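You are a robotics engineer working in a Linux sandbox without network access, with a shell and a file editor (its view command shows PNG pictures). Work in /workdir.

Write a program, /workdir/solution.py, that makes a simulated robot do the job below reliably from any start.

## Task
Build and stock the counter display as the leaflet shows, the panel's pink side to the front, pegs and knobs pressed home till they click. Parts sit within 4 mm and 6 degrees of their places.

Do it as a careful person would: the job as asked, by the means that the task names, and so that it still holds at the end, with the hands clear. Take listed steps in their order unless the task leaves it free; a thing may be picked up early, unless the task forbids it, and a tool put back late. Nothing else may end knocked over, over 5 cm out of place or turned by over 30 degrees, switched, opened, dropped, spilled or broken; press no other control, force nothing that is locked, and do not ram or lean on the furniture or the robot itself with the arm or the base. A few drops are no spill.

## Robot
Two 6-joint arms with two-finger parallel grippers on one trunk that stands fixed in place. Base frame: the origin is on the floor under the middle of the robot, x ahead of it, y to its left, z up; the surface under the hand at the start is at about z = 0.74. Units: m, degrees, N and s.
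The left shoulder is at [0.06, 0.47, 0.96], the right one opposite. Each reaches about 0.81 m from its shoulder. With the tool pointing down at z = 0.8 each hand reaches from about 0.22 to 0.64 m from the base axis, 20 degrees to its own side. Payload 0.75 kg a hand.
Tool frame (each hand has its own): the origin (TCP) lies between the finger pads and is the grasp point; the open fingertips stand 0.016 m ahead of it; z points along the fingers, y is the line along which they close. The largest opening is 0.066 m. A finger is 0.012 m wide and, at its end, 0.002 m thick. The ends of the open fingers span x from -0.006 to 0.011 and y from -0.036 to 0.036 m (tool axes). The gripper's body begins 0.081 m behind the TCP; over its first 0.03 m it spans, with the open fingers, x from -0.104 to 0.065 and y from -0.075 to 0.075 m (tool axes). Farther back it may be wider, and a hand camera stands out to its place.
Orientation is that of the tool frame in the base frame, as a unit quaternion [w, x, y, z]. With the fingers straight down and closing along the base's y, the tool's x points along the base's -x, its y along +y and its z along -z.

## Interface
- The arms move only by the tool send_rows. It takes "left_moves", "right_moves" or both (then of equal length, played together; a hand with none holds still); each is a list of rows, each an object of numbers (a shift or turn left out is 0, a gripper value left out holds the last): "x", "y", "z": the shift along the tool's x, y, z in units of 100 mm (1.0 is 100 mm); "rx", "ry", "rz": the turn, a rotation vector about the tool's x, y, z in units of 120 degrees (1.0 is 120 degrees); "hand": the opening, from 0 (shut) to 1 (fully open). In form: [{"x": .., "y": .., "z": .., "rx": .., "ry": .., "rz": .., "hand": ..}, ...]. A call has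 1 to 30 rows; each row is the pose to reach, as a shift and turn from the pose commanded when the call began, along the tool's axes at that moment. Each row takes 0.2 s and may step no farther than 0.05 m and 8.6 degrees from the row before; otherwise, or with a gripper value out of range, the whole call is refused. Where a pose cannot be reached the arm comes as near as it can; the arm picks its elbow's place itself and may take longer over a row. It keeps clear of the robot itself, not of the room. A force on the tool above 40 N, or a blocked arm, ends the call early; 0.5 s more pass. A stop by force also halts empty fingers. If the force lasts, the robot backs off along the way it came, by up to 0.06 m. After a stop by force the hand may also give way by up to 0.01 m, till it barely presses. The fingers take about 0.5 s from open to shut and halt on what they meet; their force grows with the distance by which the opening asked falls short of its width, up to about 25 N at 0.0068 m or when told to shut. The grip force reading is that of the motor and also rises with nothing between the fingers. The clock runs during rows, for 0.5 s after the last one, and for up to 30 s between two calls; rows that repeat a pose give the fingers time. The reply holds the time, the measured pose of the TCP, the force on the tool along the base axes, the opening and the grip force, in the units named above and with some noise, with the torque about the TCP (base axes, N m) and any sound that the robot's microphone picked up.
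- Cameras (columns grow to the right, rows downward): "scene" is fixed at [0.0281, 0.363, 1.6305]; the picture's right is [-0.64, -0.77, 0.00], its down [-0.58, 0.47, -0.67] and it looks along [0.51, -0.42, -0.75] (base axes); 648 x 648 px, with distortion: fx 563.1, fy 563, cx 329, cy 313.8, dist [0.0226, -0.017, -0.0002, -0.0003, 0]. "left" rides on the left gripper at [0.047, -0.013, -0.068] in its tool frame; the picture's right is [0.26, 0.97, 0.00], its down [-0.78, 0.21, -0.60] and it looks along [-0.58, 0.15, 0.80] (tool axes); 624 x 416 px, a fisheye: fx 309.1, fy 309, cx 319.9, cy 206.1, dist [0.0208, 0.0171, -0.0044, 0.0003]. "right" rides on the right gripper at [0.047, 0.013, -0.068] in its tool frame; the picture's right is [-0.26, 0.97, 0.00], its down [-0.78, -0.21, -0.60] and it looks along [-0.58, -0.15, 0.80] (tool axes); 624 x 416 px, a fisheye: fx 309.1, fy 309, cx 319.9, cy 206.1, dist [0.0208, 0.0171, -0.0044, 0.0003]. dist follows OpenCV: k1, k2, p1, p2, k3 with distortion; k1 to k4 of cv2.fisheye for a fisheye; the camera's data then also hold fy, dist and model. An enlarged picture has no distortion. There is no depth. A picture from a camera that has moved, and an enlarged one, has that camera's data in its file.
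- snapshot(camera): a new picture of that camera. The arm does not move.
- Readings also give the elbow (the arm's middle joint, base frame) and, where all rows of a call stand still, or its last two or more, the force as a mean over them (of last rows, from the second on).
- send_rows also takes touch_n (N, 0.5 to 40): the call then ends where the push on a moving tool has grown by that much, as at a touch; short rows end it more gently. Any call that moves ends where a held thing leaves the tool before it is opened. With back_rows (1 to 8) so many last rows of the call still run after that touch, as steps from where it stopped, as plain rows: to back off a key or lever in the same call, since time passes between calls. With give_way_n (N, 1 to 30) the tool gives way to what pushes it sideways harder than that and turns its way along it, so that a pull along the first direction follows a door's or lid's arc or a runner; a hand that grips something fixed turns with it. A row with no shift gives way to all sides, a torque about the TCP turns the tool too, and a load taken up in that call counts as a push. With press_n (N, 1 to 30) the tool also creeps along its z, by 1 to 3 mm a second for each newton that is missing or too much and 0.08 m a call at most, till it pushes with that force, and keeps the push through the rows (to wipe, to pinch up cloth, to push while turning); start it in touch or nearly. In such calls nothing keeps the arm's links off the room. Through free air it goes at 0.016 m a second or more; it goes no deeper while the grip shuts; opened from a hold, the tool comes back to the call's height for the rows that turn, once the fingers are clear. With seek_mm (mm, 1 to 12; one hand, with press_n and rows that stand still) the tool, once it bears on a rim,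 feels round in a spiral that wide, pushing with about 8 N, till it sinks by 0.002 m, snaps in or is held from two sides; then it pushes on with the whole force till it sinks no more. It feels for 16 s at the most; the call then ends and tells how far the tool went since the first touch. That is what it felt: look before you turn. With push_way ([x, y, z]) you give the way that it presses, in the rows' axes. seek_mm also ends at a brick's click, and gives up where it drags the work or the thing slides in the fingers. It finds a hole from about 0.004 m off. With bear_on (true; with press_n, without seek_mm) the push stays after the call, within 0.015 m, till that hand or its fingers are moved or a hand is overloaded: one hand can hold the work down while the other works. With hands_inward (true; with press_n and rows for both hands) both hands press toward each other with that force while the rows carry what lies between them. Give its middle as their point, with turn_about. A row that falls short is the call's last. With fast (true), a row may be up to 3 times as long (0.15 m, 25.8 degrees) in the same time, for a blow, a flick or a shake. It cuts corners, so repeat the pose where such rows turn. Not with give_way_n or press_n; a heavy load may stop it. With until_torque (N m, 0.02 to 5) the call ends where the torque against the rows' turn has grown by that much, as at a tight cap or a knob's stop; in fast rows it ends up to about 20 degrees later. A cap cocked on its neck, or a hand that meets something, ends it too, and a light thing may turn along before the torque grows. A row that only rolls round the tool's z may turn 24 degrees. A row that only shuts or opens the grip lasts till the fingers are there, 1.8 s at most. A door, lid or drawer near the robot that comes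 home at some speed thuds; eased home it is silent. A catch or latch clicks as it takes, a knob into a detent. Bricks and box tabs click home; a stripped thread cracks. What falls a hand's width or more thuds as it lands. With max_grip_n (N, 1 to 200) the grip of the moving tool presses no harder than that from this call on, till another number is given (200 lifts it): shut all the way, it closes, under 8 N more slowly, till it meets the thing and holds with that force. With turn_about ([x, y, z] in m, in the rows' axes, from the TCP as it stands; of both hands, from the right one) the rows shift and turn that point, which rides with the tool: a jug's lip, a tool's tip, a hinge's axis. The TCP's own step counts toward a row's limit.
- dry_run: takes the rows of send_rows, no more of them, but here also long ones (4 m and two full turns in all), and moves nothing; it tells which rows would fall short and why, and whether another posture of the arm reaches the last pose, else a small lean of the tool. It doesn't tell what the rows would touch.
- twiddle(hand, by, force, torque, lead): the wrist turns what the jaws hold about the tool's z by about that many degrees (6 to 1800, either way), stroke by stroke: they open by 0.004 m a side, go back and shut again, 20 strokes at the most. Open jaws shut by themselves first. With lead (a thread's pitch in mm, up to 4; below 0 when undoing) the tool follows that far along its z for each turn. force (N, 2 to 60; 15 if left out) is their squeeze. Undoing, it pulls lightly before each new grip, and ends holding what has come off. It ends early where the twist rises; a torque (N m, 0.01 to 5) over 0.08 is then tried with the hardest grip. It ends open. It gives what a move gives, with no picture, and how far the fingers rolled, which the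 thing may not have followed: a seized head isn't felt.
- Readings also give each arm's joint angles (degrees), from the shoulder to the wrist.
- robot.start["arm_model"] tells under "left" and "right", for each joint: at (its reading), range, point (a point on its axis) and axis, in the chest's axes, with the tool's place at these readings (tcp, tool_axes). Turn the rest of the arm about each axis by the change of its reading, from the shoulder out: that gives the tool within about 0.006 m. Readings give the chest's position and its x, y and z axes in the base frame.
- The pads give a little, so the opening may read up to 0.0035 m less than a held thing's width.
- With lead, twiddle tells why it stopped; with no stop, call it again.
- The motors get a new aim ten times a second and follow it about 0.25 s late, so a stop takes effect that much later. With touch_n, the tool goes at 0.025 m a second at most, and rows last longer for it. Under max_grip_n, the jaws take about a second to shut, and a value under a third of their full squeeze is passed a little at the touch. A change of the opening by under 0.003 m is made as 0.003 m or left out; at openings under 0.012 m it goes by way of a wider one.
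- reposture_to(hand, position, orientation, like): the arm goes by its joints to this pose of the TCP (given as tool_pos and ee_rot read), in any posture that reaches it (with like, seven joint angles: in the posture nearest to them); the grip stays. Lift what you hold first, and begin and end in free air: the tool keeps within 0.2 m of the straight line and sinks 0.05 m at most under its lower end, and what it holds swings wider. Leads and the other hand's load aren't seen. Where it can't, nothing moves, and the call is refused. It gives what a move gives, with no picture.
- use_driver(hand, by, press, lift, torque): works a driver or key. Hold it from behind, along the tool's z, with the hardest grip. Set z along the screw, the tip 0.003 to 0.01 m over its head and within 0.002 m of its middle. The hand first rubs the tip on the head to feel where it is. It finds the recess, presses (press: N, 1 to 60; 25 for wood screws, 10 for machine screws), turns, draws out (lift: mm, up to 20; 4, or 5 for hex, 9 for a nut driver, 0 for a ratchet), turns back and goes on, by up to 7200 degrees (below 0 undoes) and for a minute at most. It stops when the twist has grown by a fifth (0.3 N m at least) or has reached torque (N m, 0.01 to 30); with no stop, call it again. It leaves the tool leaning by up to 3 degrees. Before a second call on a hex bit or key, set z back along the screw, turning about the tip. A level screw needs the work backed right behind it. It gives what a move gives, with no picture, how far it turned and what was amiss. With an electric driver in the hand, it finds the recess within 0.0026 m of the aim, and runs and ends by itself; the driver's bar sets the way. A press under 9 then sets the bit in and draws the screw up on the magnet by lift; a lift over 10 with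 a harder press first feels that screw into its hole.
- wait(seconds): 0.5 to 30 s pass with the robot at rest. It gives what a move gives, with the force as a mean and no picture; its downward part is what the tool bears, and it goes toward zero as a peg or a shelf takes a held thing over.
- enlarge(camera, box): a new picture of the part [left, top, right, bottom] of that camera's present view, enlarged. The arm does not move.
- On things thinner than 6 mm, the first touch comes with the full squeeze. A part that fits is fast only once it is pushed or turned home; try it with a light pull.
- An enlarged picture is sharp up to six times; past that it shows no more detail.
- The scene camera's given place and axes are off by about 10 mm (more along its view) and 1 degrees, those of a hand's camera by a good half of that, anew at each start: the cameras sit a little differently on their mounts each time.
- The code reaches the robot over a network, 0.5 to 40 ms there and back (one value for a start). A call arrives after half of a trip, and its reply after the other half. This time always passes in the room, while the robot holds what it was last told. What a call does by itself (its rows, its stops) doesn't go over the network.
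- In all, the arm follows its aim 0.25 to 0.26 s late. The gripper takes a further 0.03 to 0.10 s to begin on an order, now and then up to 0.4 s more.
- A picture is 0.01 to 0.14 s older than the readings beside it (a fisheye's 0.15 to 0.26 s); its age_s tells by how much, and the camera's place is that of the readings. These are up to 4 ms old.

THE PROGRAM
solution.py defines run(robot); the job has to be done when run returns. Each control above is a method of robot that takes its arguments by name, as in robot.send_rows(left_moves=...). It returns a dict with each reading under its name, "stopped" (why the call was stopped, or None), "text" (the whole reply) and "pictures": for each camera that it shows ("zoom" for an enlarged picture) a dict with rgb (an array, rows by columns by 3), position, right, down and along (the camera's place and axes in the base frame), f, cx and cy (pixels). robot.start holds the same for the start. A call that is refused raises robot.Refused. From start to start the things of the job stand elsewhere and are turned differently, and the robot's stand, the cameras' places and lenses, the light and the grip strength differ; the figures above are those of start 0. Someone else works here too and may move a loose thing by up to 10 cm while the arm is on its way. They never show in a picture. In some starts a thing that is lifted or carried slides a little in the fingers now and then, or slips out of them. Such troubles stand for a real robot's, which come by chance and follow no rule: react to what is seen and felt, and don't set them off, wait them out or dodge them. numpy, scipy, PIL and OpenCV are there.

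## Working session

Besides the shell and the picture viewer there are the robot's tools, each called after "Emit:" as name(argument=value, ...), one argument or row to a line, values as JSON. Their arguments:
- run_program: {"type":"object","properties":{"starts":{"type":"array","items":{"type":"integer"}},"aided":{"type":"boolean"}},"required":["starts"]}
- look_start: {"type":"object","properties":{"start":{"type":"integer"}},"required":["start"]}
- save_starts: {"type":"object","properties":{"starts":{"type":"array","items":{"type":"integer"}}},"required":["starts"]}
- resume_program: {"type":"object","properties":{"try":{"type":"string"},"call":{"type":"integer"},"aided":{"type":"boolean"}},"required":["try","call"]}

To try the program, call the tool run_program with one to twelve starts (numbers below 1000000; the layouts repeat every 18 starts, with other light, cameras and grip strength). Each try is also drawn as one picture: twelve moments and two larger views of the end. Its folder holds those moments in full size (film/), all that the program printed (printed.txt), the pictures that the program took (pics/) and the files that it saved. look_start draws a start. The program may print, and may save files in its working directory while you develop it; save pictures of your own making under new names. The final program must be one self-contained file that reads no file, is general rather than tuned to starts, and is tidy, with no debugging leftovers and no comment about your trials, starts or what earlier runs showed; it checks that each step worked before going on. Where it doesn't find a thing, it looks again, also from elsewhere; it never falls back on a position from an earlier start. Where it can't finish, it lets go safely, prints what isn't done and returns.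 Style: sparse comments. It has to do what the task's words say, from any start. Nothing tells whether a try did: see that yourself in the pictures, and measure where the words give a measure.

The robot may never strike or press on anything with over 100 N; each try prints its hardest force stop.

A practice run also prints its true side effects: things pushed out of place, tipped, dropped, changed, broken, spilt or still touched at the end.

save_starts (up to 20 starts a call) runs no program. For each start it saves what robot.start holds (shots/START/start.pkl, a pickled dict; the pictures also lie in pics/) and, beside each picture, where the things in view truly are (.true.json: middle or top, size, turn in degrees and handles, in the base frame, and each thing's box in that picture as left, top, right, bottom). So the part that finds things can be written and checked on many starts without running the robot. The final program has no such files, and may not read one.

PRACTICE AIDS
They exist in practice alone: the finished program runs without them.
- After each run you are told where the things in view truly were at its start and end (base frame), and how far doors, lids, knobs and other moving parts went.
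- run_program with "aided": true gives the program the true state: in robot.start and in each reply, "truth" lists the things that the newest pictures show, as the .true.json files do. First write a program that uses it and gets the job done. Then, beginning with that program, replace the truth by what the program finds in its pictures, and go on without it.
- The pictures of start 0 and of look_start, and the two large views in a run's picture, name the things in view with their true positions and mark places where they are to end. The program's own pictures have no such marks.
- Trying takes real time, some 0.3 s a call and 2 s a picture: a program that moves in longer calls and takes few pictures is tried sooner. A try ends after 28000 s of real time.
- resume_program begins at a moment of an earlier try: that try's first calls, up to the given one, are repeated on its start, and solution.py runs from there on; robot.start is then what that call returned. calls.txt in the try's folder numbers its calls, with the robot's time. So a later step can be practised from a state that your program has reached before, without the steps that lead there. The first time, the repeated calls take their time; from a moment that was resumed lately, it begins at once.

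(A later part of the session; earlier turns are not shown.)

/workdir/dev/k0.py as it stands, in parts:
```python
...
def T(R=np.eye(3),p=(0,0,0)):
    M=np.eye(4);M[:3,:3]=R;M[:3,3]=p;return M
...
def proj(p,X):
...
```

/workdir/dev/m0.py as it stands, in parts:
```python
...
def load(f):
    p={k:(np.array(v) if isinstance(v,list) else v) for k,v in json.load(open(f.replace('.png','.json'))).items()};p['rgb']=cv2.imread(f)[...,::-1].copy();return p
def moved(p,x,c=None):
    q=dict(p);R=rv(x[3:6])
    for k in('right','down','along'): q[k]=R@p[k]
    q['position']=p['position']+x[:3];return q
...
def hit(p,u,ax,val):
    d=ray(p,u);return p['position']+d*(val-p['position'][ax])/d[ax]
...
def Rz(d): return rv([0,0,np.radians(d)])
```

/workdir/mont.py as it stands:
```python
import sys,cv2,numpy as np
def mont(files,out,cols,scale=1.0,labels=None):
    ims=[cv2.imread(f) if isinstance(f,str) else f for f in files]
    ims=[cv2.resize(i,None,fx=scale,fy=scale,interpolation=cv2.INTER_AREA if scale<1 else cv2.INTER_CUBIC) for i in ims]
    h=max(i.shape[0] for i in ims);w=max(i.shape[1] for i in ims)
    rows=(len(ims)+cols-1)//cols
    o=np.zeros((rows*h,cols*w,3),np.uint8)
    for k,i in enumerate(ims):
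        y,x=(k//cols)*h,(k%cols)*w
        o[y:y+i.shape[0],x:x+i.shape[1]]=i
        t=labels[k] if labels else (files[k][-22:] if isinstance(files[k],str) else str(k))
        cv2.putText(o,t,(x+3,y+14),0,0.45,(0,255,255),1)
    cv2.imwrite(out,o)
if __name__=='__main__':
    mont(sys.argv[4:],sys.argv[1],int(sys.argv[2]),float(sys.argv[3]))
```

View /workdir/v/a.png

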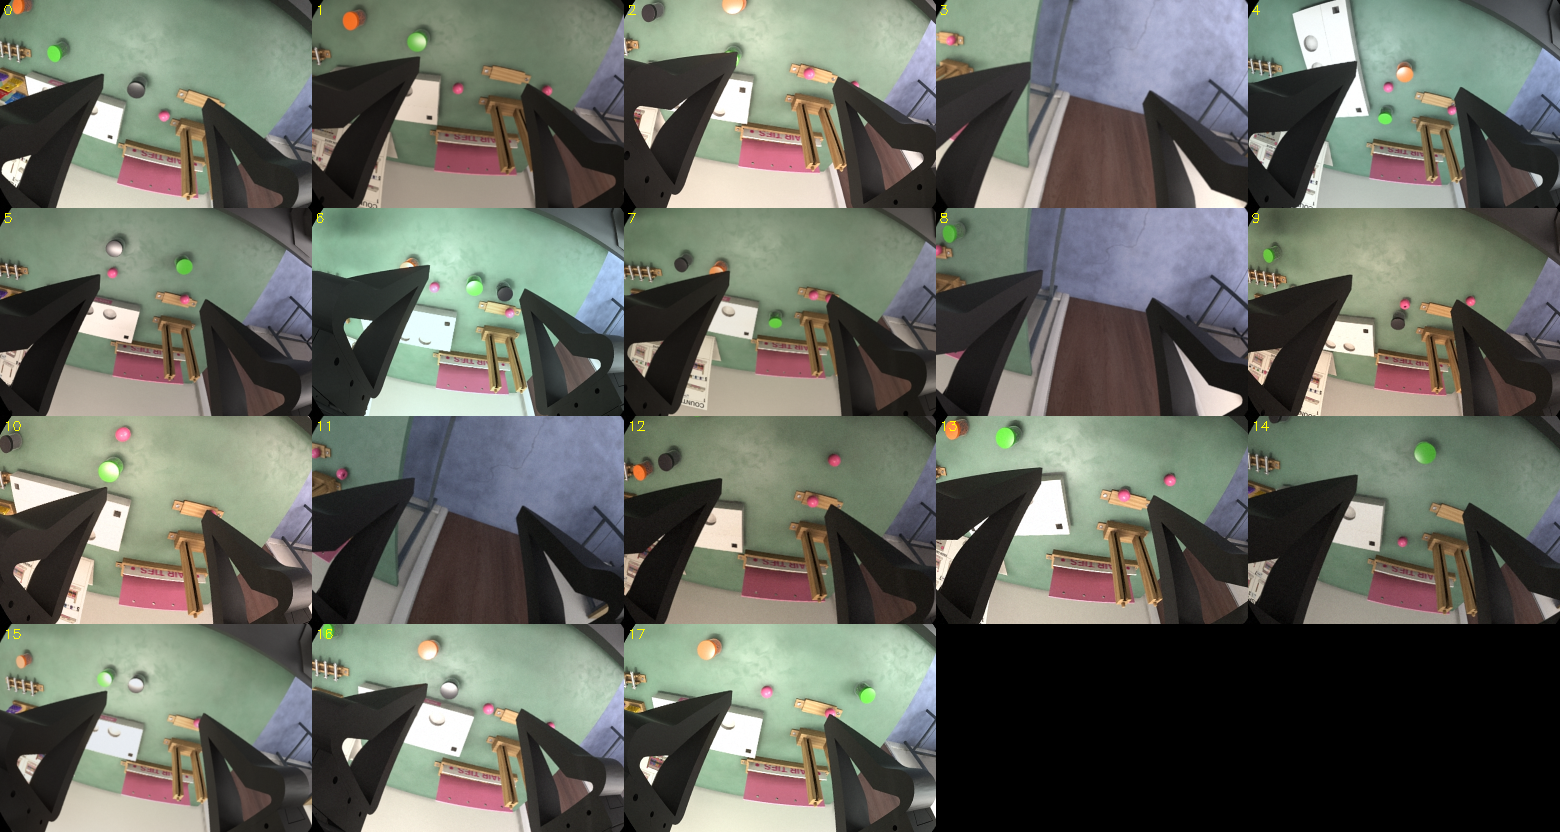

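```bash
cd /workdir/dev; python3 - <<'E'
import pickle,numpy as np,glob
for f in glob.glob('/workdir/data/cal_*.pkl'):
    pics,s=pickle.load(open(f,'rb'))
    for p in pics:
        p['arms']=dict(left=p.pop('left'),right=p['right']);p['right']=np.cross(p['down'],p['along'])
    pickle.dump((pics,s),open(f,'wb'))
E
python3 m1.py
```

```text
[-0.0021 -0.002  -0.0025  0.0025  0.0006 -0.0085] [ 0.0897 -2.0846  0.0519 -0.3949  0.0836  0.0959 -0.4491  2.3909  0.937  -0.1418  0.0025  0.0883 -0.1039 -0.1023 -0.1258  0.083   0.0195 -0.2843]
n 797 med 0.268
[-0.047  -0.0148  0.0553  0.0339  0.0009  0.0207 -0.0085 -0.0084  0.0226  0.14    0.05    0.008   0.07   -0.04    0.023  -0.0391  0.    ]
(984, 53) [0.1497 0.0604 0.017 ]
(1016, 57) [0.1509 0.0438 0.017 ]
(1007, 75) [0.1347 0.0439 0.017 ]
(975, 70) [0.1343 0.0606 0.017 ]
(1092, 175) [ 0.0676 -0.0176  0.017 ]
(1188, 175) [ 0.0804 -0.0618  0.017 ]
(1006, 374) [-0.0809 -0.0169  0.017 ]
(1111, 374) [-0.0679 -0.0614  0.017 ]
(1051, 268) [-0.0051 -0.0169  0.017 ]
(1151, 268) [ 0.0078 -0.0612  0.017 ]
(882, 488) [-0.1644  0.0136  0.017 ]
```

```bash
mkdir -p /workdir/src; cd /workdir; cat > src/01_math.py <<'E'
"""Builds and stocks the counter display with two arms, guided by its own pictures."""
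import itertools

import cv2
import numpy as np
from scipy.spatial import ConvexHull
from scipy.spatial.transform import Rotation

MM = 1e-3
DEG = np.pi / 180
X, Y, Z = np.eye(3)
TABLE = 0.74
RNG = np.random.default_rng(0)


class Trouble(Exception):
    """A step that did not work."""


# ---------------------------------------------------------------- geometry

def unit(v):
    v = np.asarray(v, float)
    return v / np.maximum(np.linalg.norm(v, axis=-1, keepdims=True), 1e-12)


def norm(v):
    return np.linalg.norm(v, axis=-1)


def rot(vector):
    return Rotation.from_rotvec(vector).as_matrix()


def rotvec(matrix):
    return Rotation.from_matrix(matrix).as_rotvec()


def pose(position=(0, 0, 0), rotation=np.eye(3)):
    m = np.eye(4)
    m[:3, :3], m[:3, 3] = rotation, position
    return m


def turn(vector):
    return pose(rotation=rot(vector))


def inv(m):
    return pose(-m[:3, :3].T @ m[:3, 3], m[:3, :3].T)


def apply(m, points):
    return np.asarray(points) @ m[:3, :3].T + m[:3, 3]


def nudge(twist):
    return pose(twist[:3], rot(twist[3:]))


def offset(a, b):
    """The shift and turn, in a's axes, that lead from pose a to pose b."""
    d = inv(a) @ b
    return np.r_[d[:3, 3], rotvec(d[:3, :3])]


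def shifted(m, shift):
    return pose(shift) @ m


def adjoint(m):
    """Carries a twist from the frame m to the frame in which m is given."""
    r = m[:3, :3]
    return np.block([[r, np.cross(m[:3, 3], r.T).T], [np.zeros((3, 3)), r]])


def frame(position, z, y):
    z = unit(z)
    y = unit(y - z * np.dot(y, z))
    return pose(position, np.column_stack([np.cross(y, z), y, z]))


def heading(angle):
    return np.array([np.cos(angle), np.sin(angle), 0.0])


def bearing(v):
    return np.arctan2(v[1], v[0])


def wrap(angle):
    return (angle + np.pi) % (2 * np.pi) - np.pi


def angle_between(a, b):
    return np.arccos(np.clip(np.dot(unit(a), unit(b)), -1, 1))


def aim(position, azimuth, tilt, roll=0.0):
    """A tool pose that points down, leaned by tilt towards azimuth and rolled about itself."""
    return pose(position, rot(Z * azimuth) @ rot(-Y * tilt) @ np.diag([-1.0, 1, -1]) @ rot(Z * roll))


# ---------------------------------------------------------------- shapes

class Solid:
    """A convex piece, kept as half spaces."""

    def __init__(self, corners):
        self.corners = np.asarray(corners, float)
        planes = ConvexHull(self.corners).equations
        self.planes = planes[np.unique(planes.round(6), axis=0, return_index=True)[1]]
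        self.centre = (self.corners.min(0) + self.corners.max(0)) / 2
        self.radius = norm(self.corners - self.centre).max()

    def distance(self, points):
        return (points @ self.planes[:, :3].T + self.planes[:, 3]).max(-1)

    def blocks(self, points, eye):
        """Whether the piece lies between each point and the eye."""
        way = eye - points
        along = np.clip(((self.centre - points) * way).sum(1) / (way * way).sum(1), 0, 1)
        near = norm(points + along[:, None] * way - self.centre) < self.radius
        height = points[near] @ self.planes[:, :3].T + self.planes[:, 3]
        slope = way[near] @ self.planes[:, :3].T
        t = -height / np.where(abs(slope) < 1e-12, 1e-12, slope)
        enter = np.where(slope <= -1e-12, t, 0).max(1, initial=0)
        leave = np.where(slope > -1e-12, t, 1).min(1, initial=1)
        near[near] = enter < leave
        return near


class Shape:
    """A part's solids, and the edges and round outlines by which a picture shows it. Sizes in mm."""

    def __init__(self, colour, spacing=1.0):
        self.colour, self.spacing = colour, spacing * MM
        self.solids, self.rods, self.balls = [], [], []
        self.marks = np.zeros((0, 4, 3))  # point, tangent and the normals of the two faces
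        self.groups = np.zeros(0, int)

    def _add(self, marks):
        self.marks = np.concatenate([self.marks, marks])
        self.groups = np.r_[self.groups, np.full(len(marks), self.groups.max(initial=-1) + 1)]
        return self

    def edge(self, a, b, first, second):
        a, b = np.array(a) * MM, np.array(b) * MM
        n = max(2, int(norm(b - a) / self.spacing))
        return self._add(np.array([[a + (b - a) * (i + 0.5) / n, unit(b - a), unit(first), unit(second)]
                                   for i in range(n)]))

    def block(self, corners, edges=True):
        solid = Solid(np.array(corners) * MM)
        self.solids.append(solid)
        on = abs(solid.corners @ solid.planes[:, :3].T + solid.planes[:, 3]) < 1e-7
        for i, j in itertools.combinations(range(len(solid.planes)), 2):
            ends = solid.corners[on[:, i] & on[:, j]] / MM
            if edges and len(ends) == 2:
                self.edge(*ends, solid.planes[i, :3], solid.planes[j, :3])
        return self

    def box(self, xs, ys, zs, edges=True):
        return self.block(list(itertools.product(xs, ys, zs)), edges)

    def ring(self, centre, face, radius, wall=1):
        """A round edge on a face; wall is 1 for the end of a rod and -1 for the rim of a hole."""
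        spokes = ring_of(face, max(16, int(2 * np.pi * radius * MM / self.spacing)))
        for arc in np.array_split(spokes, 4):
            self._add(np.array([[(np.array(centre) + radius * s) * MM, np.cross(face, s), face, wall * s]
                                for s in arc]))
        return self

    def rod(self, a, b, radius, rims=(True, True)):
        a, b = np.array(a, float), np.array(b, float)
        axis = unit(b - a)
        self.solids.append(Solid([(end + radius * s) * MM for end in (a, b) for s in ring_of(axis, 12)]))
        self.rods.append((a * MM, b * MM, radius * MM))
        for end, face, rim in zip((a, b), (-axis, axis), rims):
            if rim:
                self.ring(end, face, radius)
        return self

    def ball(self, centre, radius, floor=-np.inf):
        ways = unit([w for w in itertools.product((-1, 0, 1), repeat=3) if any(w)])
        corners = np.array(centre) + radius * ways
        corners[:, 2] = np.maximum(corners[:, 2], floor)
        self.solids.append(Solid(corners * MM))
        self.balls.append((np.array(centre) * MM, radius * MM, floor * MM))
        return self

    def distance(self, points):
        return np.min([s.distance(points) for s in self.solids], axis=0)

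    def done(self):
        """Drops the edges that lie in a joint between two pieces."""
        point, _, first, second = self.marks.transpose(1, 0, 2)
        keep = (self.distance(point + 2e-4 * (first - 0.3 * second)) > 0) & \
               (self.distance(point + 2e-4 * (second - 0.3 * first)) > 0)
        keep |= self.distance(point + 2e-4 * (second - 0.3 * first) - 1e-3 * np.cross(first, second)) \
            < self.distance(point - 1e-4 * first) - 1
        self.marks, self.groups = self.marks[keep], self.groups[keep]
        return self

    def outline(self, eye):
        """Edge marks and their groups as seen from eye, round outlines included."""
        marks, groups = [self.marks], [self.groups]

        def add(points, tangents, normals):
            lean = 1e-3 * unit(eye - points)
            marks.append(np.stack([points, tangents, normals + lean, normals - lean], 1))
            groups.append(np.full(len(points), 1000 + len(groups)))

        for a, b, radius in self.rods:
            axis = unit(b - a)
            across = (eye - a) - axis * np.dot(eye - a, axis)
            if norm(across) > 1.05 * radius:
                c = radius / norm(across)
                n = max(2, int(norm(b - a) / self.spacing))
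                spine = a + (b - a) * ((np.arange(n) + 0.5) / n)[:, None]
                for side in (-1, 1):
                    normal = c * unit(across) + side * np.sqrt(1 - c * c) * np.cross(axis, unit(across))
                    add(spine + radius * normal, np.tile(axis, (n, 1)), np.tile(normal, (n, 1)))
        for centre, radius, floor in self.balls:
            way, c = unit(eye - centre), radius / norm(eye - centre)
            for arc in np.array_split(ring_of(way, int(2 * np.pi * radius / self.spacing)), 4):
                normals = c * way + np.sqrt(1 - c * c) * arc
                keep = (centre + radius * normals)[:, 2] > floor
                add((centre + radius * normals)[keep], np.cross(way, arc)[keep], normals[keep])
        return np.concatenate(marks), np.concatenate(groups)


def ring_of(axis, n):
    a = unit(np.cross(axis, X if abs(axis[0]) < 0.8 else Y))
    angles = (np.arange(n) * 2 * np.pi / n)[:, None]
    return a * np.cos(angles) + np.cross(axis, a) * np.sin(angles)

E
python3 - <<'E'
import re
s=open('/workdir/src/01_math.py').read()
s=s.replace("""        keep |= self.distance(point + 2e-4 * (second - 0.3 * first) - 1e-3 * np.cross(first, second)) \\
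            < self.distance(point - 1e-4 * first) - 1
""","").replace('''    def done(self):
        """Drops the edges that lie in a joint between two pieces."""''','''    def joined(self):
        """Drops the edges that lie in a joint between two pieces; holes are added after this."""''')
open('/workdir/src/01_math.py','w').write(s)
E
cat > dev/m2.py <<'E'
from m0 import *
from mont import mont
pics=[load(f'/workdir/runs/003_start3/pics/00{i}_zoom.png') for i in (6,7,8,9)]
# hand-picked corners
Mb=T(Rz(-87),[.566,-.106,.757])
def w(M,p): return M[:3,:3]@np.array(p)+M[:3,3]
obs=[(1,w(Mb,[-.165,-.075,.017]),(438,531)),(1,w(Mb,[.165,-.075,.017]),(604,80)),(1,w(Mb,[.165,.075,.017]),(309,31)),(1,w(Mb,[-.165,-.075,-.017]),(436,588)),
(3,[.6925,.3365,.794],(888-648,1164-648)),(3,[.6925,.0635,.794],(1137-648,810-648)),(3,[.6975,.3365,.794],(877-648,1161-648)),(2,[.6925,.0635,.794],(127,823-648)),(2,[.6975,.0635,.794],(107,819-648))]
def res(x):
    return np.r_[np.concatenate([proj(moved(pics[i],x),np.array(X))[0]-u for i,X,u in obs]),x/np.r_[[.006]*3,[.02]*3]]
s=least_squares(res,np.zeros(6));x=s.x;print(x,s.fun.round(1))
np.save('/workdir/data/cam3.npy',x)
p=moved(pics[2],x)
for name,uu in dict(far=[(325,829),(372,758),(407,847),(452,776),(449,857),(466,836),(424,826),(438,797),(484,803),(495,783)],near=[(155,1090),(208,1010),(242,1110),(292,1028),(289,1120),(304,1096),(261,1085),(279,1055),(325,1063),(336,1036)]).items():
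  for z in (.956,.958):
    print(name,z,[tuple((hit(p,(u[0],u[1]-648),2,z)[:2]*1e3).round(1).tolist()) for u in uu])
im=pics[2]['rgb'][...,::-1]
mont([im[90:240,310:510].copy(),im[340:490,145:345].copy()],'/workdir/v/a.png',2,4)
E
cd dev; python3 m2.py
```

```text
[-0.0041 -0.0044 -0.0159 -0.004  -0.0032 -0.0078] [-1.1 -2.6  0.6 -0.3 -1.2  0.7 -1.5  2.9 -0.9  0.9  0.5 -0.6  0.8  1.1  0.9 -0.1  0.8 -0.9 -0.7 -0.7 -2.7 -0.2 -0.2 -0.4]
far 0.956 [(565.6, 223.6), (565.5, 202.7), (550.1, 223.2), (550.1, 202.6), (542.1, 223.3), (541.4, 217.0), (549.4, 217.0), (550.2, 208.8), (541.8, 207.6), (542.1, 201.8)]
far 0.958 [(564.6, 225.7), (564.5, 204.9), (549.1, 225.4), (549.1, 204.8), (541.1, 225.4), (540.5, 219.2), (548.5, 219.1), (549.2, 211.0), (540.9, 209.8), (541.1, 204.0)]
near 0.956 [(565.4, 294.4), (565.3, 273.6), (549.8, 294.0), (550.1, 272.9), (541.5, 293.5), (541.5, 287.4), (549.3, 287.4), (549.5, 279.7), (541.4, 278.9), (542.4, 272.2)]
near 0.958 [(564.4, 296.3), (564.3, 275.5), (548.8, 295.9), (549.1, 274.9), (540.6, 295.4), (540.6, 289.4), (548.3, 289.3), (548.5, 281.7), (540.5, 280.9), (541.4, 274.2)]
```

View /workdir/v/a.png

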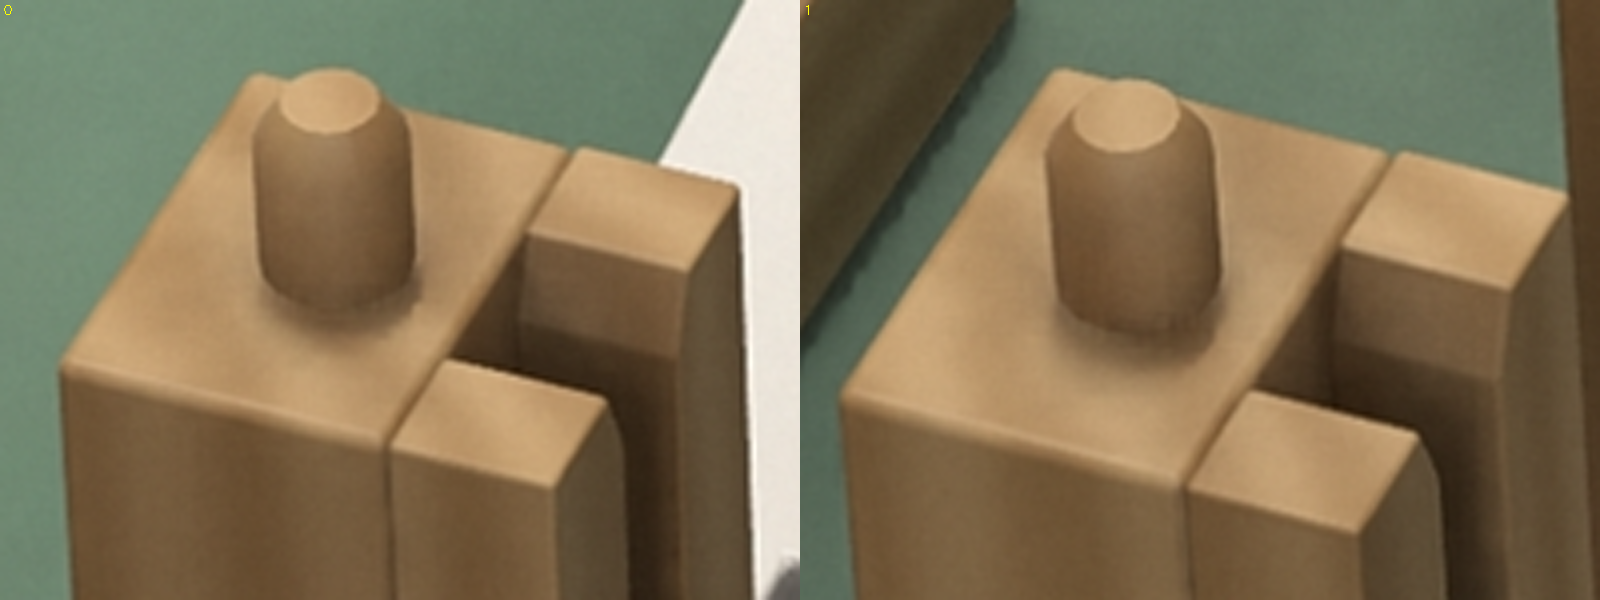

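```bash
cd /workdir; cat > src/03_vision.py <<'E'

# ---------------------------------------------------------------- pictures

TABLE_COLOUR = np.array([0.795, 1.0, 0.835])
COLOURS = {  # hue and its half width, then the ranges of saturation and brightness
    "pink": (338, 15, 0.22, 0.85, 0.15, 9), "red": (357, 9, 0.55, 9, 0.15, 9),
    "orange": (21, 11, 0.62, 9, 0.35, 9), "wood": (34, 17, 0.27, 0.70, 0.10, 9),
    "yellow": (50, 11, 0.62, 9, 0.20, 9), "green": (108, 20, 0.42, 9, 0.25, 9),
    "blue": (208, 17, 0.45, 9, 0.15, 9), "purple": (268, 22, 0.38, 9, 0.12, 9),
    "table": (135, 40, 0.10, 0.40, 0.12, 9), "white": (0, 999, -9, 0.13, 0.42, 9),
    "steel": (0, 999, -9, 0.13, 0.22, 9), "black": (0, 999, -9, 0.30, -9, 0.30)}


def likeness(hsv, colour):
    hue, width, s0, s1, v0, v1 = COLOURS[colour]
    h, s, v = hsv[..., 0], hsv[..., 1], hsv[..., 2]
    margins = ((width - abs((h - hue + 180) % 360 - 180)) / 8, (s - s0) / 0.08, (s1 - s) / 0.08,
               (v - v0) / 0.1, (v1 - v) / 0.1)
    return np.clip(0.5 + np.min(margins, axis=0), 0, 1)


class View:
    """One picture with its lens; points and rays are in the camera's own axes."""

    def __init__(self, picture, gain=1.0):
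        self.rgb = (picture["rgb"] * (gain / 255)).astype(np.float32)
        self.height, self.width = self.rgb.shape[:2]
        self.focal = np.array([picture["f"], picture.get("fy", picture["f"])])
        self.middle = np.array([picture["cx"], picture["cy"]])
        self.fisheye = picture.get("model") == "fisheye"
        self.dist = np.asarray(picture.get("dist", np.zeros(4)), float)
        self.hsv = cv2.cvtColor(cv2.GaussianBlur(self.rgb, (0, 0), 0.8), cv2.COLOR_RGB2HSV)
        self.cache = {}

    def _bend(self, radius):
        k = self.dist
        if self.fisheye:
            t2 = radius ** 2
            return radius * (1 + t2 * (k[0] + t2 * (k[1] + t2 * (k[2] + t2 * k[3]))))
        r2 = np.minimum(radius ** 2, 2.5)
        return radius * (1 + r2 * (k[0] + r2 * k[1]))

    def project(self, points):
        side = np.maximum(norm(points[..., :2]), 1e-12)
        depth = points[..., 2]
        radius = np.minimum(np.arctan2(side, depth), 1.6) if self.fisheye else side / np.maximum(depth, 1e-4)
        return points[..., :2] * (self._bend(radius) / side)[..., None] * self.focal + self.middle

    def rays(self, pixels):
        flat = (np.asarray(pixels, float) - self.middle) / self.focal
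        bent = np.maximum(norm(flat), 1e-12)
        radius = bent
        for _ in range(5):
            radius = radius * bent / self._bend(radius)
        angle = radius if self.fisheye else np.arctan(radius)
        return np.concatenate([flat * (np.sin(angle) / bent)[..., None], np.cos(angle)[..., None]], -1)

    def shows(self, pixels, border=3):
        inside = ((pixels >= border) & (pixels <= [self.width - 1 - border, self.height - 1 - border])).all(-1)
        return inside & (norm(pixels - self.middle) < 1.08 * self.focal[0]) if self.fisheye else inside

    def like(self, colour):
        if colour not in self.cache:
            self.cache[colour] = likeness(self.hsv, colour).astype(np.float32)
        return self.cache[colour]

    def layers(self, colour, level):
        """Likeness, its slope and the colour slope's tensor, at a blur that doubles with the level."""
        if (colour, level) not in self.cache:
            image = np.dstack([self.like(colour), np.sqrt(self.rgb)])
            for _ in range(level):
                image = cv2.pyrDown(image)
            image = cv2.GaussianBlur(image, (0, 0), 1.0)
            gx, gy = (cv2.Sobel(image, cv2.CV_32F, *order) * 0.375 for order in ((1, 0), (0, 1)))
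            tensor = [(a[..., 1:] * b[..., 1:]).sum(-1) for a, b in ((gx, gx), (gx, gy), (gy, gy))]
            near = cv2.dilate(image[..., 0], np.ones((3, 3)))
            self.cache[colour, level] = np.dstack([near, gx[..., 0], gy[..., 0]] + tensor)
        return self.cache[colour, level]

    def sample(self, image, pixels):
        pixels = pixels.astype(np.float32)
        return cv2.remap(image, pixels[..., 0], pixels[..., 1], cv2.INTER_LINEAR, borderMode=cv2.BORDER_REPLICATE)


class Sight:
    """The edges of a shape that a view should show, if the shape lies at `place` before the camera."""

    def __init__(self, view, shape, place, hidden, most=420):
        self.view, self.shape = view, shape
        eye = inv(place)[:3, 3]
        marks, groups = shape.outline(eye)
        to_eye = unit(eye - marks[:, 0])
        facing = (marks[:, 2:] * to_eye[:, None]).sum(-1) > 0
        pixels = view.project(apply(place, marks[:, 0]))
        keep = np.flatnonzero(facing.any(1) & view.shows(pixels) & (norm(np.cross(marks[:, 1], to_eye)) > 0.15))
        step = 3.0
        while True:
            cells = np.column_stack([groups[keep], pixels[keep] // step])
            keep = keep[np.unique(cells, axis=0, return_index=True)[1]]
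            if len(keep) <= 1.5 * most:
                break
            step *= 1.5
        lifted = marks[keep, 0] + 4e-4 * unit(marks[keep, 2] + marks[keep, 3])
        covered = hidden(apply(place, lifted))
        for solid in shape.solids:
            covered |= solid.blocks(lifted, eye)
        keep = keep[~covered]
        self.marks, self.groups, self.border = marks[keep], groups[keep], ~facing[keep].all(1)
        self.move(place)

    def move(self, place):
        """Pixels, outward normals and how the pixels follow a twist of the shape."""
        point, tangent, first, second = self.marks.transpose(1, 0, 2)
        self.pixels = self.view.project(apply(place, point))
        slope = np.stack([self.view.project(apply(place, point + 1e-5 * e)) - self.pixels for e in np.eye(3)], -1) / 1e-5
        self.along = unit((slope @ tangent[..., None])[..., 0])
        self.normals = self.along[:, ::-1] * [1, -1]
        outward = (slope @ (first + second)[..., None])[..., 0]
        self.normals *= np.where((outward * self.normals).sum(1) < 0, -1, 1)[:, None]
        self.follow = np.concatenate([slope, np.cross(point[:, None], slope)], -1)
        self.across = (self.normals[:, None] @ self.follow)[:, 0]

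    def search(self, spread):
        """The twist, of those that `spread` allows, that best lays the edges on the picture."""
        values, vectors = np.linalg.eigh(spread)
        root = vectors * np.sqrt(np.maximum(values, 1e-14))
        some = RNG.permutation(len(self.pixels))[:170]
        follow, across = self.follow[some] @ root, self.across[some] @ root
        nx, ny = self.normals[some].T
        weights = np.array([0 * nx, -nx * self.border[some], -ny * self.border[some]], np.float32).T
        squares = np.array([nx * nx, 2 * nx * ny, ny * ny], np.float32).T
        guesses = np.vstack([np.zeros(6), 1.3 * RNG.normal(size=(1400, 6))])
        scatter = np.sqrt((guesses @ across.T).var(0).mean())
        level = int(np.clip(np.log2(max(scatter, 1) / 2.2), 0, 5))
        for level in [level] + [k for k in range(level, -1, -1) for _ in range(2)]:
            layers = self.view.layers(self.shape.colour, level)
            at = np.rint((self.pixels[some] + np.einsum("nij,kj->kni", follow, guesses)) / 2 ** level).astype(int)
            got = layers[np.clip(at[..., 1], 0, layers.shape[0] - 1), np.clip(at[..., 0], 0, layers.shape[1] - 1)]
            sharp = np.maximum((got[..., 3:] * squares).sum(-1), 0)
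            sharp *= sharp / (got[..., 3] + got[..., 5] + 1e-6)
            score = 0.7 * np.clip((got[..., :3] * weights).sum(-1), -0.3, 0.8) \
                + (0.3 + 0.7 * got[..., 0]) * np.sqrt(sharp) / (np.sqrt(sharp) + 0.07)
            best = guesses[np.argsort(0.003 * (guesses ** 2).sum(1) - score.mean(1))[:24]]
            blur = np.linalg.inv(np.eye(6) * 3 + across.T @ across / len(some) * 6 / (1.1 * 2 ** level) ** 2)
            noise = RNG.multivariate_normal(np.zeros(6), blur + 0.15 * np.cov(best.T), 600, method="eigh")
            guesses = np.vstack([best, best[RNG.integers(0, 24, 600)] + noise])
        return root @ best[0]

    def measure(self, reach):
        """For each mark, how far the nearest clear edge lies along its normal, and how clear it is."""
        steps = np.arange(-reach - 1.5, reach + 1.6, 0.5)
        line = self.pixels[:, None] + steps[:, None] * self.normals[:, None]
        colour = np.mean([self.view.sample(self.view.rgb, line + k * self.along[:, None]) for k in (-1.5, 0, 1.5)], 0)
        contrast = norm(colour[:, 4:] - colour[:, :-4]) / (0.25 + colour[:, 2:-2].mean(-1))
        peak = (contrast[:, 1:-1] >= contrast[:, :-2]) & (contrast[:, 1:-1] > contrast[:, 2:])
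        steps = steps[3:-3]
        pick = np.argmax(peak * np.sqrt(contrast[:, 1:-1]) * np.exp(-0.5 * (steps / reach) ** 2), axis=1)
        rows = np.arange(len(pick))
        a, b, c = (contrast[rows, pick + k] for k in range(3))
        found = steps[pick] + 0.25 * np.clip((c - a) / (2 * b - a - c + 1e-9), -1, 1)
        sides = self.pixels[:, None] + (found[:, None] + [-4, -2, 2])[..., None] * self.normals[:, None]
        own = self.view.sample(self.view.like(self.shape.colour), sides)
        own = np.maximum(own[:, :2].max(1), own[:, 2] * ~self.border)
        return found, peak[rows, pick] * np.clip((b - 0.035) / 0.09, 0, 1) * (0.25 + 0.75 * own)


def match(view, shape, place, spread, hidden):
    """Fits a shape to a view. Gives the evidence on its twist (matrix, vector), the share of its
    edges that the picture bears out, and their number."""
    sight = Sight(view, shape, place, hidden)
    if len(sight.pixels) < 12:
        return None
    twist = sight.search(spread)
    sight = Sight(view, shape, place @ nudge(twist), hidden)
    if len(sight.pixels) < 12:
        return None
    _, group, counts = np.unique(sight.groups, return_inverse=True, return_counts=True)
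    variance = (0.35 ** 2 + (0.1 * MM * norm(sight.across[:, :3])) ** 2) * (1 + counts[group] / 4)
    halo = 0.0  # bright things look a little larger
    for reach, scale in ((4, 2.0), (3, 1.2), (2, 0.8), (2, 0.6)):
        found, clear = sight.measure(reach)
        rows = np.column_stack([sight.across, sight.border])
        wanted = found + sight.across @ twist
        for _ in range(3):
            miss = wanted - rows @ np.r_[twist, halo]
            weight = clear / (1 + (miss / scale) ** 2) ** 1.5 / variance
            h, g = rows.T @ (rows * weight[:, None]), rows.T @ (weight * wanted)
            h[6, 6] += 1 / 0.3 ** 2
            info, pull = h[:6, :6] - np.outer(h[6, :6], h[6, :6]) / h[6, 6], g[:6] - h[6, :6] * g[6] / h[6, 6]
            twist = spread @ np.linalg.solve(np.eye(6) + info @ spread, pull)
            halo = (g[6] - h[6, :6] @ twist) / h[6, 6]
        sight.move(place @ nudge(twist))
    good = np.minimum(2 * clear, 1) * (abs(miss) < 1.2)
    sight.good = good
    return info, pull, good.mean(), good.sum(), twist, sight

E
cat > src/02_parts.py <<'E'

# ---------------------------------------------------------------- the parts

SOCKET_U, SOCKET_V = 143.0, 52.0
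WELL_U, WELL_V, WELL_DEPTH = 74.0, -39.0, 12.0


def base_shape():
    """x runs along the base, y to its rear; the origin is the middle of its top."""
    shape = Shape("white", 2.0).box((-165, 165), (-75, 75), (-34, 0))
    for u in (-SOCKET_U, SOCKET_U):
        for a, b in ((X, Y), (Y, -X), (-X, -Y), (-Y, X)):
            middle = np.array([u, SOCKET_V, 0]) + 8.0 * a
            shape.edge(middle - 8.0 * b, middle + 8.0 * b, Z, -a)
    for u in (-WELL_U, 0, WELL_U):
        shape.ring((u, WELL_V, 0), Z, 23.0, -1)
    return shape


def post_shape():
    """x is the way the groove opens; the origin is the foot of the dowel."""
    shape = Shape("wood", 1.5).box((-8, 8), (-11, 11), (-185, 0))
    for s in (-1, 1):
        shape.block([(x, s * y, z) for x in (8, 16) for y, z in ((11, 0), (4.5, 0), (3, -6), (3, -185), (11, -185))])
    shape.box((-7.5, 7.5), (-7.5, 7.5), (-211, -185))
    return shape.joined().rod((0, 0, 0), (0, 0, 8), 3.5, (False, False)).ring((0, 0, 10), Z, 2.3)


def panel_shape():
    """x runs along the panel, y to its rear; the origin is the middle of its top edge."""
    return Shape("pink", 2.0).box((-136.5, 136.5), (-2.5, 2.5), (-132, 0))


def header_shape():
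    return Shape("white", 2.0).box((-136.5, 136.5), (-2.5, 2.5), (-50, 0))

E
cat > dev/lib.py <<'E'
import glob,pickle,sys,time,json
sys.path.insert(0,'/workdir')
for _f in sorted(glob.glob('/workdir/src/*.py')): exec(compile(open(_f).read(),_f,'exec'))
np.set_printoptions(precision=4,suppress=True,linewidth=170)
from mont import mont
def campose(p):
    u,_,v=np.linalg.svd(np.column_stack([p['right'],p['down'],p['along']]));return pose(p['position'],u@v)
def overlay(view,sights,sc=1):
    im=cv2.resize((np.clip(view.rgb,0,1)[...,::-1]*255).astype(np.uint8),None,fx=sc,fy=sc,interpolation=cv2.INTER_CUBIC)
    for s in sights:
        g=getattr(s,'good',np.ones(len(s.pixels)))
        for u,k in zip(s.pixels,g):
            x,y=np.round((u+.5)*sc-.5).astype(int)
            if 0<=x<im.shape[1]-1 and 0<=y<im.shape[0]-1: im[y:y+1+(sc>1),x:x+1+(sc>1)]=(0,255,0) if k>.4 else (0,0,255)
    return im
E
cat > dev/c1.py <<'E'
from lib import *
tag,bx,by,byaw={'3':(10438,.566,-.106,-87),'17':(10208,.581,-.085,-90)}[sys.argv[1]]
pics,start=pickle.load(open(f'/workdir/data/cal_{tag}.pkl','rb'))
Rz=lambda d:rot(Z*d*DEG)
post=post_shape()
bodies=[(base_shape(),pose((bx,by,.774),Rz(byaw))),(panel_shape(),pose((.746,.2,.81),Rz(-90)@rot(X*2*DEG))@pose((0,0,.066))),(header_shape(),pose((.695,.2,.794),Rz(-90))),(post,pose((.559,.21,.955),Rz(180))),(post,pose((.559,.28,.955),Rz(180)))]
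def gain_of(ps):
    c=[]
    for p in ps:
        v=View(p);g=np.stack(np.meshgrid(np.arange(.3,.7,.01),np.arange(-.5,.4,.01),[.74]),-1).reshape(-1,3)
        u=v.project(apply(inv(campose(p)),g));u=u[v.shows(u)].astype(int);k=v.rgb[u[:,1],u[:,0]];k=k[(k[:,1]>k[:,0]*1.05)&(k[:,1]>.2)];c.append(k/k[:,1:2])
    return TABLE_COLOUR/np.median(np.concatenate(c),0)
gains={c:gain_of([p for p in pics if p['cam']==c][:3]) for c in('scene','left','right')};print(gains)
res=[];ims=[]
for n,p in enumerate(pics):
    v=View(p,gains[p['cam']]);C=campose(p);C0=C.copy()
    P=np.diag(np.r_[[.008]*3,[.05 if p['cam']!='scene' else .015]*3]**2);sg=[];o=[]
    dark=cv2.dilate((cv2.blur(v.hsv[...,2],(5,5))<.2).astype(np.uint8),np.ones((5,5)))
    dark=cv2.morphologyEx(dark,cv2.MORPH_OPEN,np.ones((19,19)))
    t0=time.time()
    for i,(sh,M) in enumerate(bodies):
        A=-adjoint(inv(M)@C);Q=np.diag(np.r_[[.0004]*3,[.002]*3]**2)*(1 if i else .01);S=A@P@A.T+Q
        def hidden(pts):
            u=np.clip(v.project(pts),0,[v.width-1,v.height-1]).astype(int);h=dark[u[:,1],u[:,0]]>0
            for j,(s2,M2) in enumerate(bodies):
                if j!=i:
                    I=inv(M2)@C
                    for so in s2.solids: h|=so.blocks(apply(I,pts),I[:3,3])
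            return h
        r=match(v,sh,inv(C)@M,S,hidden)
        if r is None: o.append('-');continue
        o.append('%.2f/%d'%(r[2],r[3]))
        if r[2]>.45:
            K=P@A.T@np.linalg.inv(np.eye(6)+r[0]@S);C=C@nudge(K@r[1]);P=P-K@r[0]@A@P;sg.append(r[5])
    d=offset(C0,C);print(n,p['cam'],*o,(d[:3]*1e3).round(1),(d[3:]/DEG).round(2),'sd',(np.sqrt(np.diag(P))[:3].max()*1e3).round(2),round(time.time()-t0,2))
    res.append((p['cam'],C0,C,P,p['arms'],p['cmd']));ims.append(overlay(v,sg))
pickle.dump((res,start),open(f'/workdir/data/loc_{tag}.pkl','wb'))
pickle.dump(ims,open('/tmp/ims.pkl','wb'))
E
cd dev; python3 c1.py 3
```

```text
{'scene': array([0.9702, 1.    , 0.9928]), 'left': array([0.9301, 1.    , 1.0005]), 'right': array([0.9585, 1.    , 0.9885])}
0 scene 0.78/313 0.79/248 0.79/206 0.78/205 0.91/276 [ 7.4  5.6 12.3] [-0.01  0.17  0.09] sd 1.03 0.4
1 scene 0.68/268 - 0.29/35 0.84/362 0.76/228 [ 9.4 -7.5 -1.3] [-0.51  0.08  0.44] sd 1.32 0.32
2 scene 0.54/23 0.74/431 0.67/309 0.87/350 0.91/424 [ 4.5  5.8 12.2] [ 0.04  0.34 -0.02] sd 1.07 0.34
3 scene 0.75/264 0.50/59 0.65/204 0.87/372 0.89/453 [ 4.8  4.5 15.2] [-0.06  0.32  0.12] sd 0.98 0.39
4 scene 0.63/61 - - - - [ 2.3 -4.1  3.9] [-0.31  0.26  0.61] sd 7.67 0.13
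5 scene 0.99/149 - - - - [-4.8 -2.  -2.6] [-0.34  0.67 -0.12] sd 5.95 0.18
6 scene - - - - - [0. 0. 0.] [0. 0. 0.] sd 8.0 0.01
7 scene 0.84/106 - - - - [-8.2  5.  20.9] [0.04 0.84 0.7 ] sd 5.78 0.13
8 left 0.37/194 0.74/89 0.41/35 0.42/61 0.79/11 [ 9.3  7.9 13.1] [1.59 2.2  0.09] sd 6.31 0.3
9 left 0.52/275 0.54/89 0.29/32 0.28/40 0.36/71 [ 7.4 -1.3 19.8] [-1.    2.04  0.12] sd 1.13 0.29
10 left 0.66/271 0.02/2 0.17/17 0.37/72 0.36/72 [-2.5  5.6  4.2] [1.61 2.97 0.22] sd 1.73 0.29
11 left 0.67/336 0.01/1 0.06/8 0.68/229 - [ 1.3 -3.2 10.7] [1.57 2.26 0.25] sd 0.96 0.26
12 left 0.63/234 0.73/75 - - - [  4.4 -10.2  12.7] [ 1.11  2.11 -0.02] sd 1.23 0.17
13 left 0.68/299 - - - - [ 8.6 -9.6 14.7] [ 1.84  0.58 -1.23] sd 0.93 0.12
14 left 0.66/283 0.00/0 0.30/43 0.71/164 - [-0.   3.   8.9] [ 2.61  1.43 -1.03] sd 1.51 0.25
15 left 0.64/261 0.61/50 0.56/98 0.72/256 0.73/235 [ 2.3 -1.4 25.1] [-1.09  0.54 -1.09] sd 0.69 0.3
16 left 0.61/289 0.32/70 0.33/67 0.77/215 0.77/154 [ 5.1 -3.5 18.8] [-1.25  1.79 -0.27] sd 0.69 0.31
17 left 0.60/264 0.63/139 0.40/76 0.78/264 0.81/197 [ 4.1 -2.8 21.6] [-1.33  1.81 -0.57] sd 0.68 0.32
18 left 0.63/275 0.58/97 0.43/82 0.88/350 0.68/140 [ 3.6  0.1 23.1] [-1.73  0.66 -0.98] sd 0.74 0.3
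19 left 0.60/211 0.52/139 0.35/75 0.68/219 0.66/186 [ 2.2  3.3 16.5] [-0.29  1.71 -0.32] sd 1.11 0.29
20 left 0.57/320 0.61/34 0.27/26 - - [ 7.7 -3.7 17.8] [-0.52  1.61  0.33] sd 0.8 0.17
21 left 0.66/185 0.74/85 0.39/48 0.65/191 - [ 5.6  3.2 12.3] [ 1.49  2.31 -0.04] sd 1.2 0.24
22 left 0.59/285 0.58/55 0.34/59 0.60/79 0.54/43 [ 4.2 -2.8 16.5] [-0.62  2.18 -0.09] sd 0.67 0.26
23 left 0.80/222 0.86/146 0.41/68 0.78/248 0.82/121 [ 6.4 -0.6 16.8] [0.91 2.   0.11] sd 0.88 0.28
24 left 0.84/355 - - - - [ 8.2 -5.8 10.5] [ 1.04 -0.64 -1.81] sd 0.97 0.12
25 left 0.59/257 0.48/83 0.35/76 - - [11.1  0.4 17.9] [2.1  1.14 0.08] sd 0.79 0.2
26 left 0.49/151 0.61/128 0.68/126 0.86/329 0.75/268 [ 3.  -3.  21.1] [-1.58  1.58 -0.71] sd 1.04 0.29
27 left 0.68/324 0.40/36 0.19/40 - - [ 9.1  0.8 17. ] [1.85 1.57 0.26] sd 0.48 0.19
28 left 0.63/331 0.21/31 0.34/65 0.78/275 0.77/123 [ 0.1 -5.3 11.6] [0.69 2.5  0.58] sd 0.81 0.3
29 left 0.62/281 0.39/65 0.47/32 - - [ 1.3 -6.6 14.2] [1.6  2.54 0.29] sd 0.84 0.19
30 right 0.61/319 0.42/69 0.32/54 0.67/154 0.60/86 [ 6.1  1.8 -2.8] [ 1.1   0.96 -2.65] sd 0.78 0.3
31 right 0.57/339 0.44/64 0.36/70 0.56/197 0.59/148 [-2.1 -8.  -3.3] [-0.54  2.59 -3.42] sd 0.55 0.31
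32 right 0.61/352 0.55/19 0.59/96 0.74/105 0.62/21 [-1.7 -2.7  1.6] [-1.31  1.51 -3.31] sd 0.57 0.26
33 right 0.64/236 - 0.30/17 0.57/37 - [-2.9 -3.5  1.7] [-1.03  1.86 -3.07] sd 1.14 0.17
34 right 0.69/256 - 0.30/22 - - [-2.5 -7.4  0.1] [-1.43  1.64 -2.57] sd 1.24 0.13
35 right 0.51/223 0.46/42 - - - [-5.2 -4.3  4.6] [-2.33  3.83 -2.21] sd 0.89 0.16
36 right 0.57/257 0.35/29 0.43/72 0.78/138 0.63/73 [ 3.8 -0.1 -3.8] [ 1.    0.96 -2.83] sd 0.54 0.27
37 right 0.49/138 0.58/65 0.13/27 0.76/313 0.75/270 [-5.4  4.  -3.8] [ 0.66  2.69 -2.76] sd 0.45 0.29
38 right 0.59/321 0.22/8 0.26/37 - - [-5.6 -1.3 -0.2] [-1.02  1.89 -2.06] sd 1.08 0.19
39 right 0.60/327 0.27/16 0.39/51 0.59/141 0.57/69 [-2.7 -9.6 -6. ] [-1.94  1.57 -2.94] sd 0.78 0.28
40 right 0.64/322 0.42/58 0.18/14 - - [-5.7  6.4  1.3] [-0.58  2.99 -1.66] sd 1.14 0.19
41 right 0.60/258 0.34/14 0.50/71 0.61/74 0.65/55 [ 2.7 -0.6 -3.3] [ 1.03  1.27 -2.86] sd 0.92 0.26
42 right 0.67/333 0.34/17 0.31/21 - - [-4.8 -7.6  0.1] [-1.84  2.09 -2.22] sd 0.92 0.17
43 right 0.57/323 0.03/2 0.16/17 0.79/178 0.75/69 [-5.  -3.7 -0.1] [-1.39  1.74 -2.72] sd 0.87 0.27
44 right 0.69/363 0.23/2 0.33/20 0.59/75 0.48/17 [ -2.2 -12.   -5.1] [-2.08  1.19 -2.53] sd 1.36 0.23
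45 right 0.64/267 0.25/6 0.45/28 0.65/178 0.64/129 [ 9.3  2.9 -1.1] [ 1.85  0.87 -2.63] sd 0.84 0.26
46 right 0.68/316 0.61/105 0.63/80 - - [-1.9 -0.3  3.7] [-1.56  2.59 -2.29] sd 1.0 0.2
47 right 0.57/260 0.55/91 0.45/72 0.67/144 0.65/89 [ 2.   0.9 -3. ] [ 1.21  1.6  -3.19] sd 0.74 0.29
48 right 0.65/315 0.46/22 0.32/21 0.84/274 0.85/206 [-2.9 -2.   1.1] [-0.39  2.03 -3.39] sd 0.65 0.27
49 right 0.71/378 0.57/64 0.35/34 - - [-0.5  4.2  3.3] [-0.83  2.88 -2.08] sd 0.71 0.19
50 right 0.66/278 0.66/65 0.33/50 0.89/264 0.90/312 [-2.5  1.6  1.2] [-0.8   1.48 -2.79] sd 0.92 0.3
51 right 0.58/329 0.69/44 0.38/42 - - [-5.   0.3  4. ] [-1.01  2.72 -2.59] sd 0.66 0.19
```

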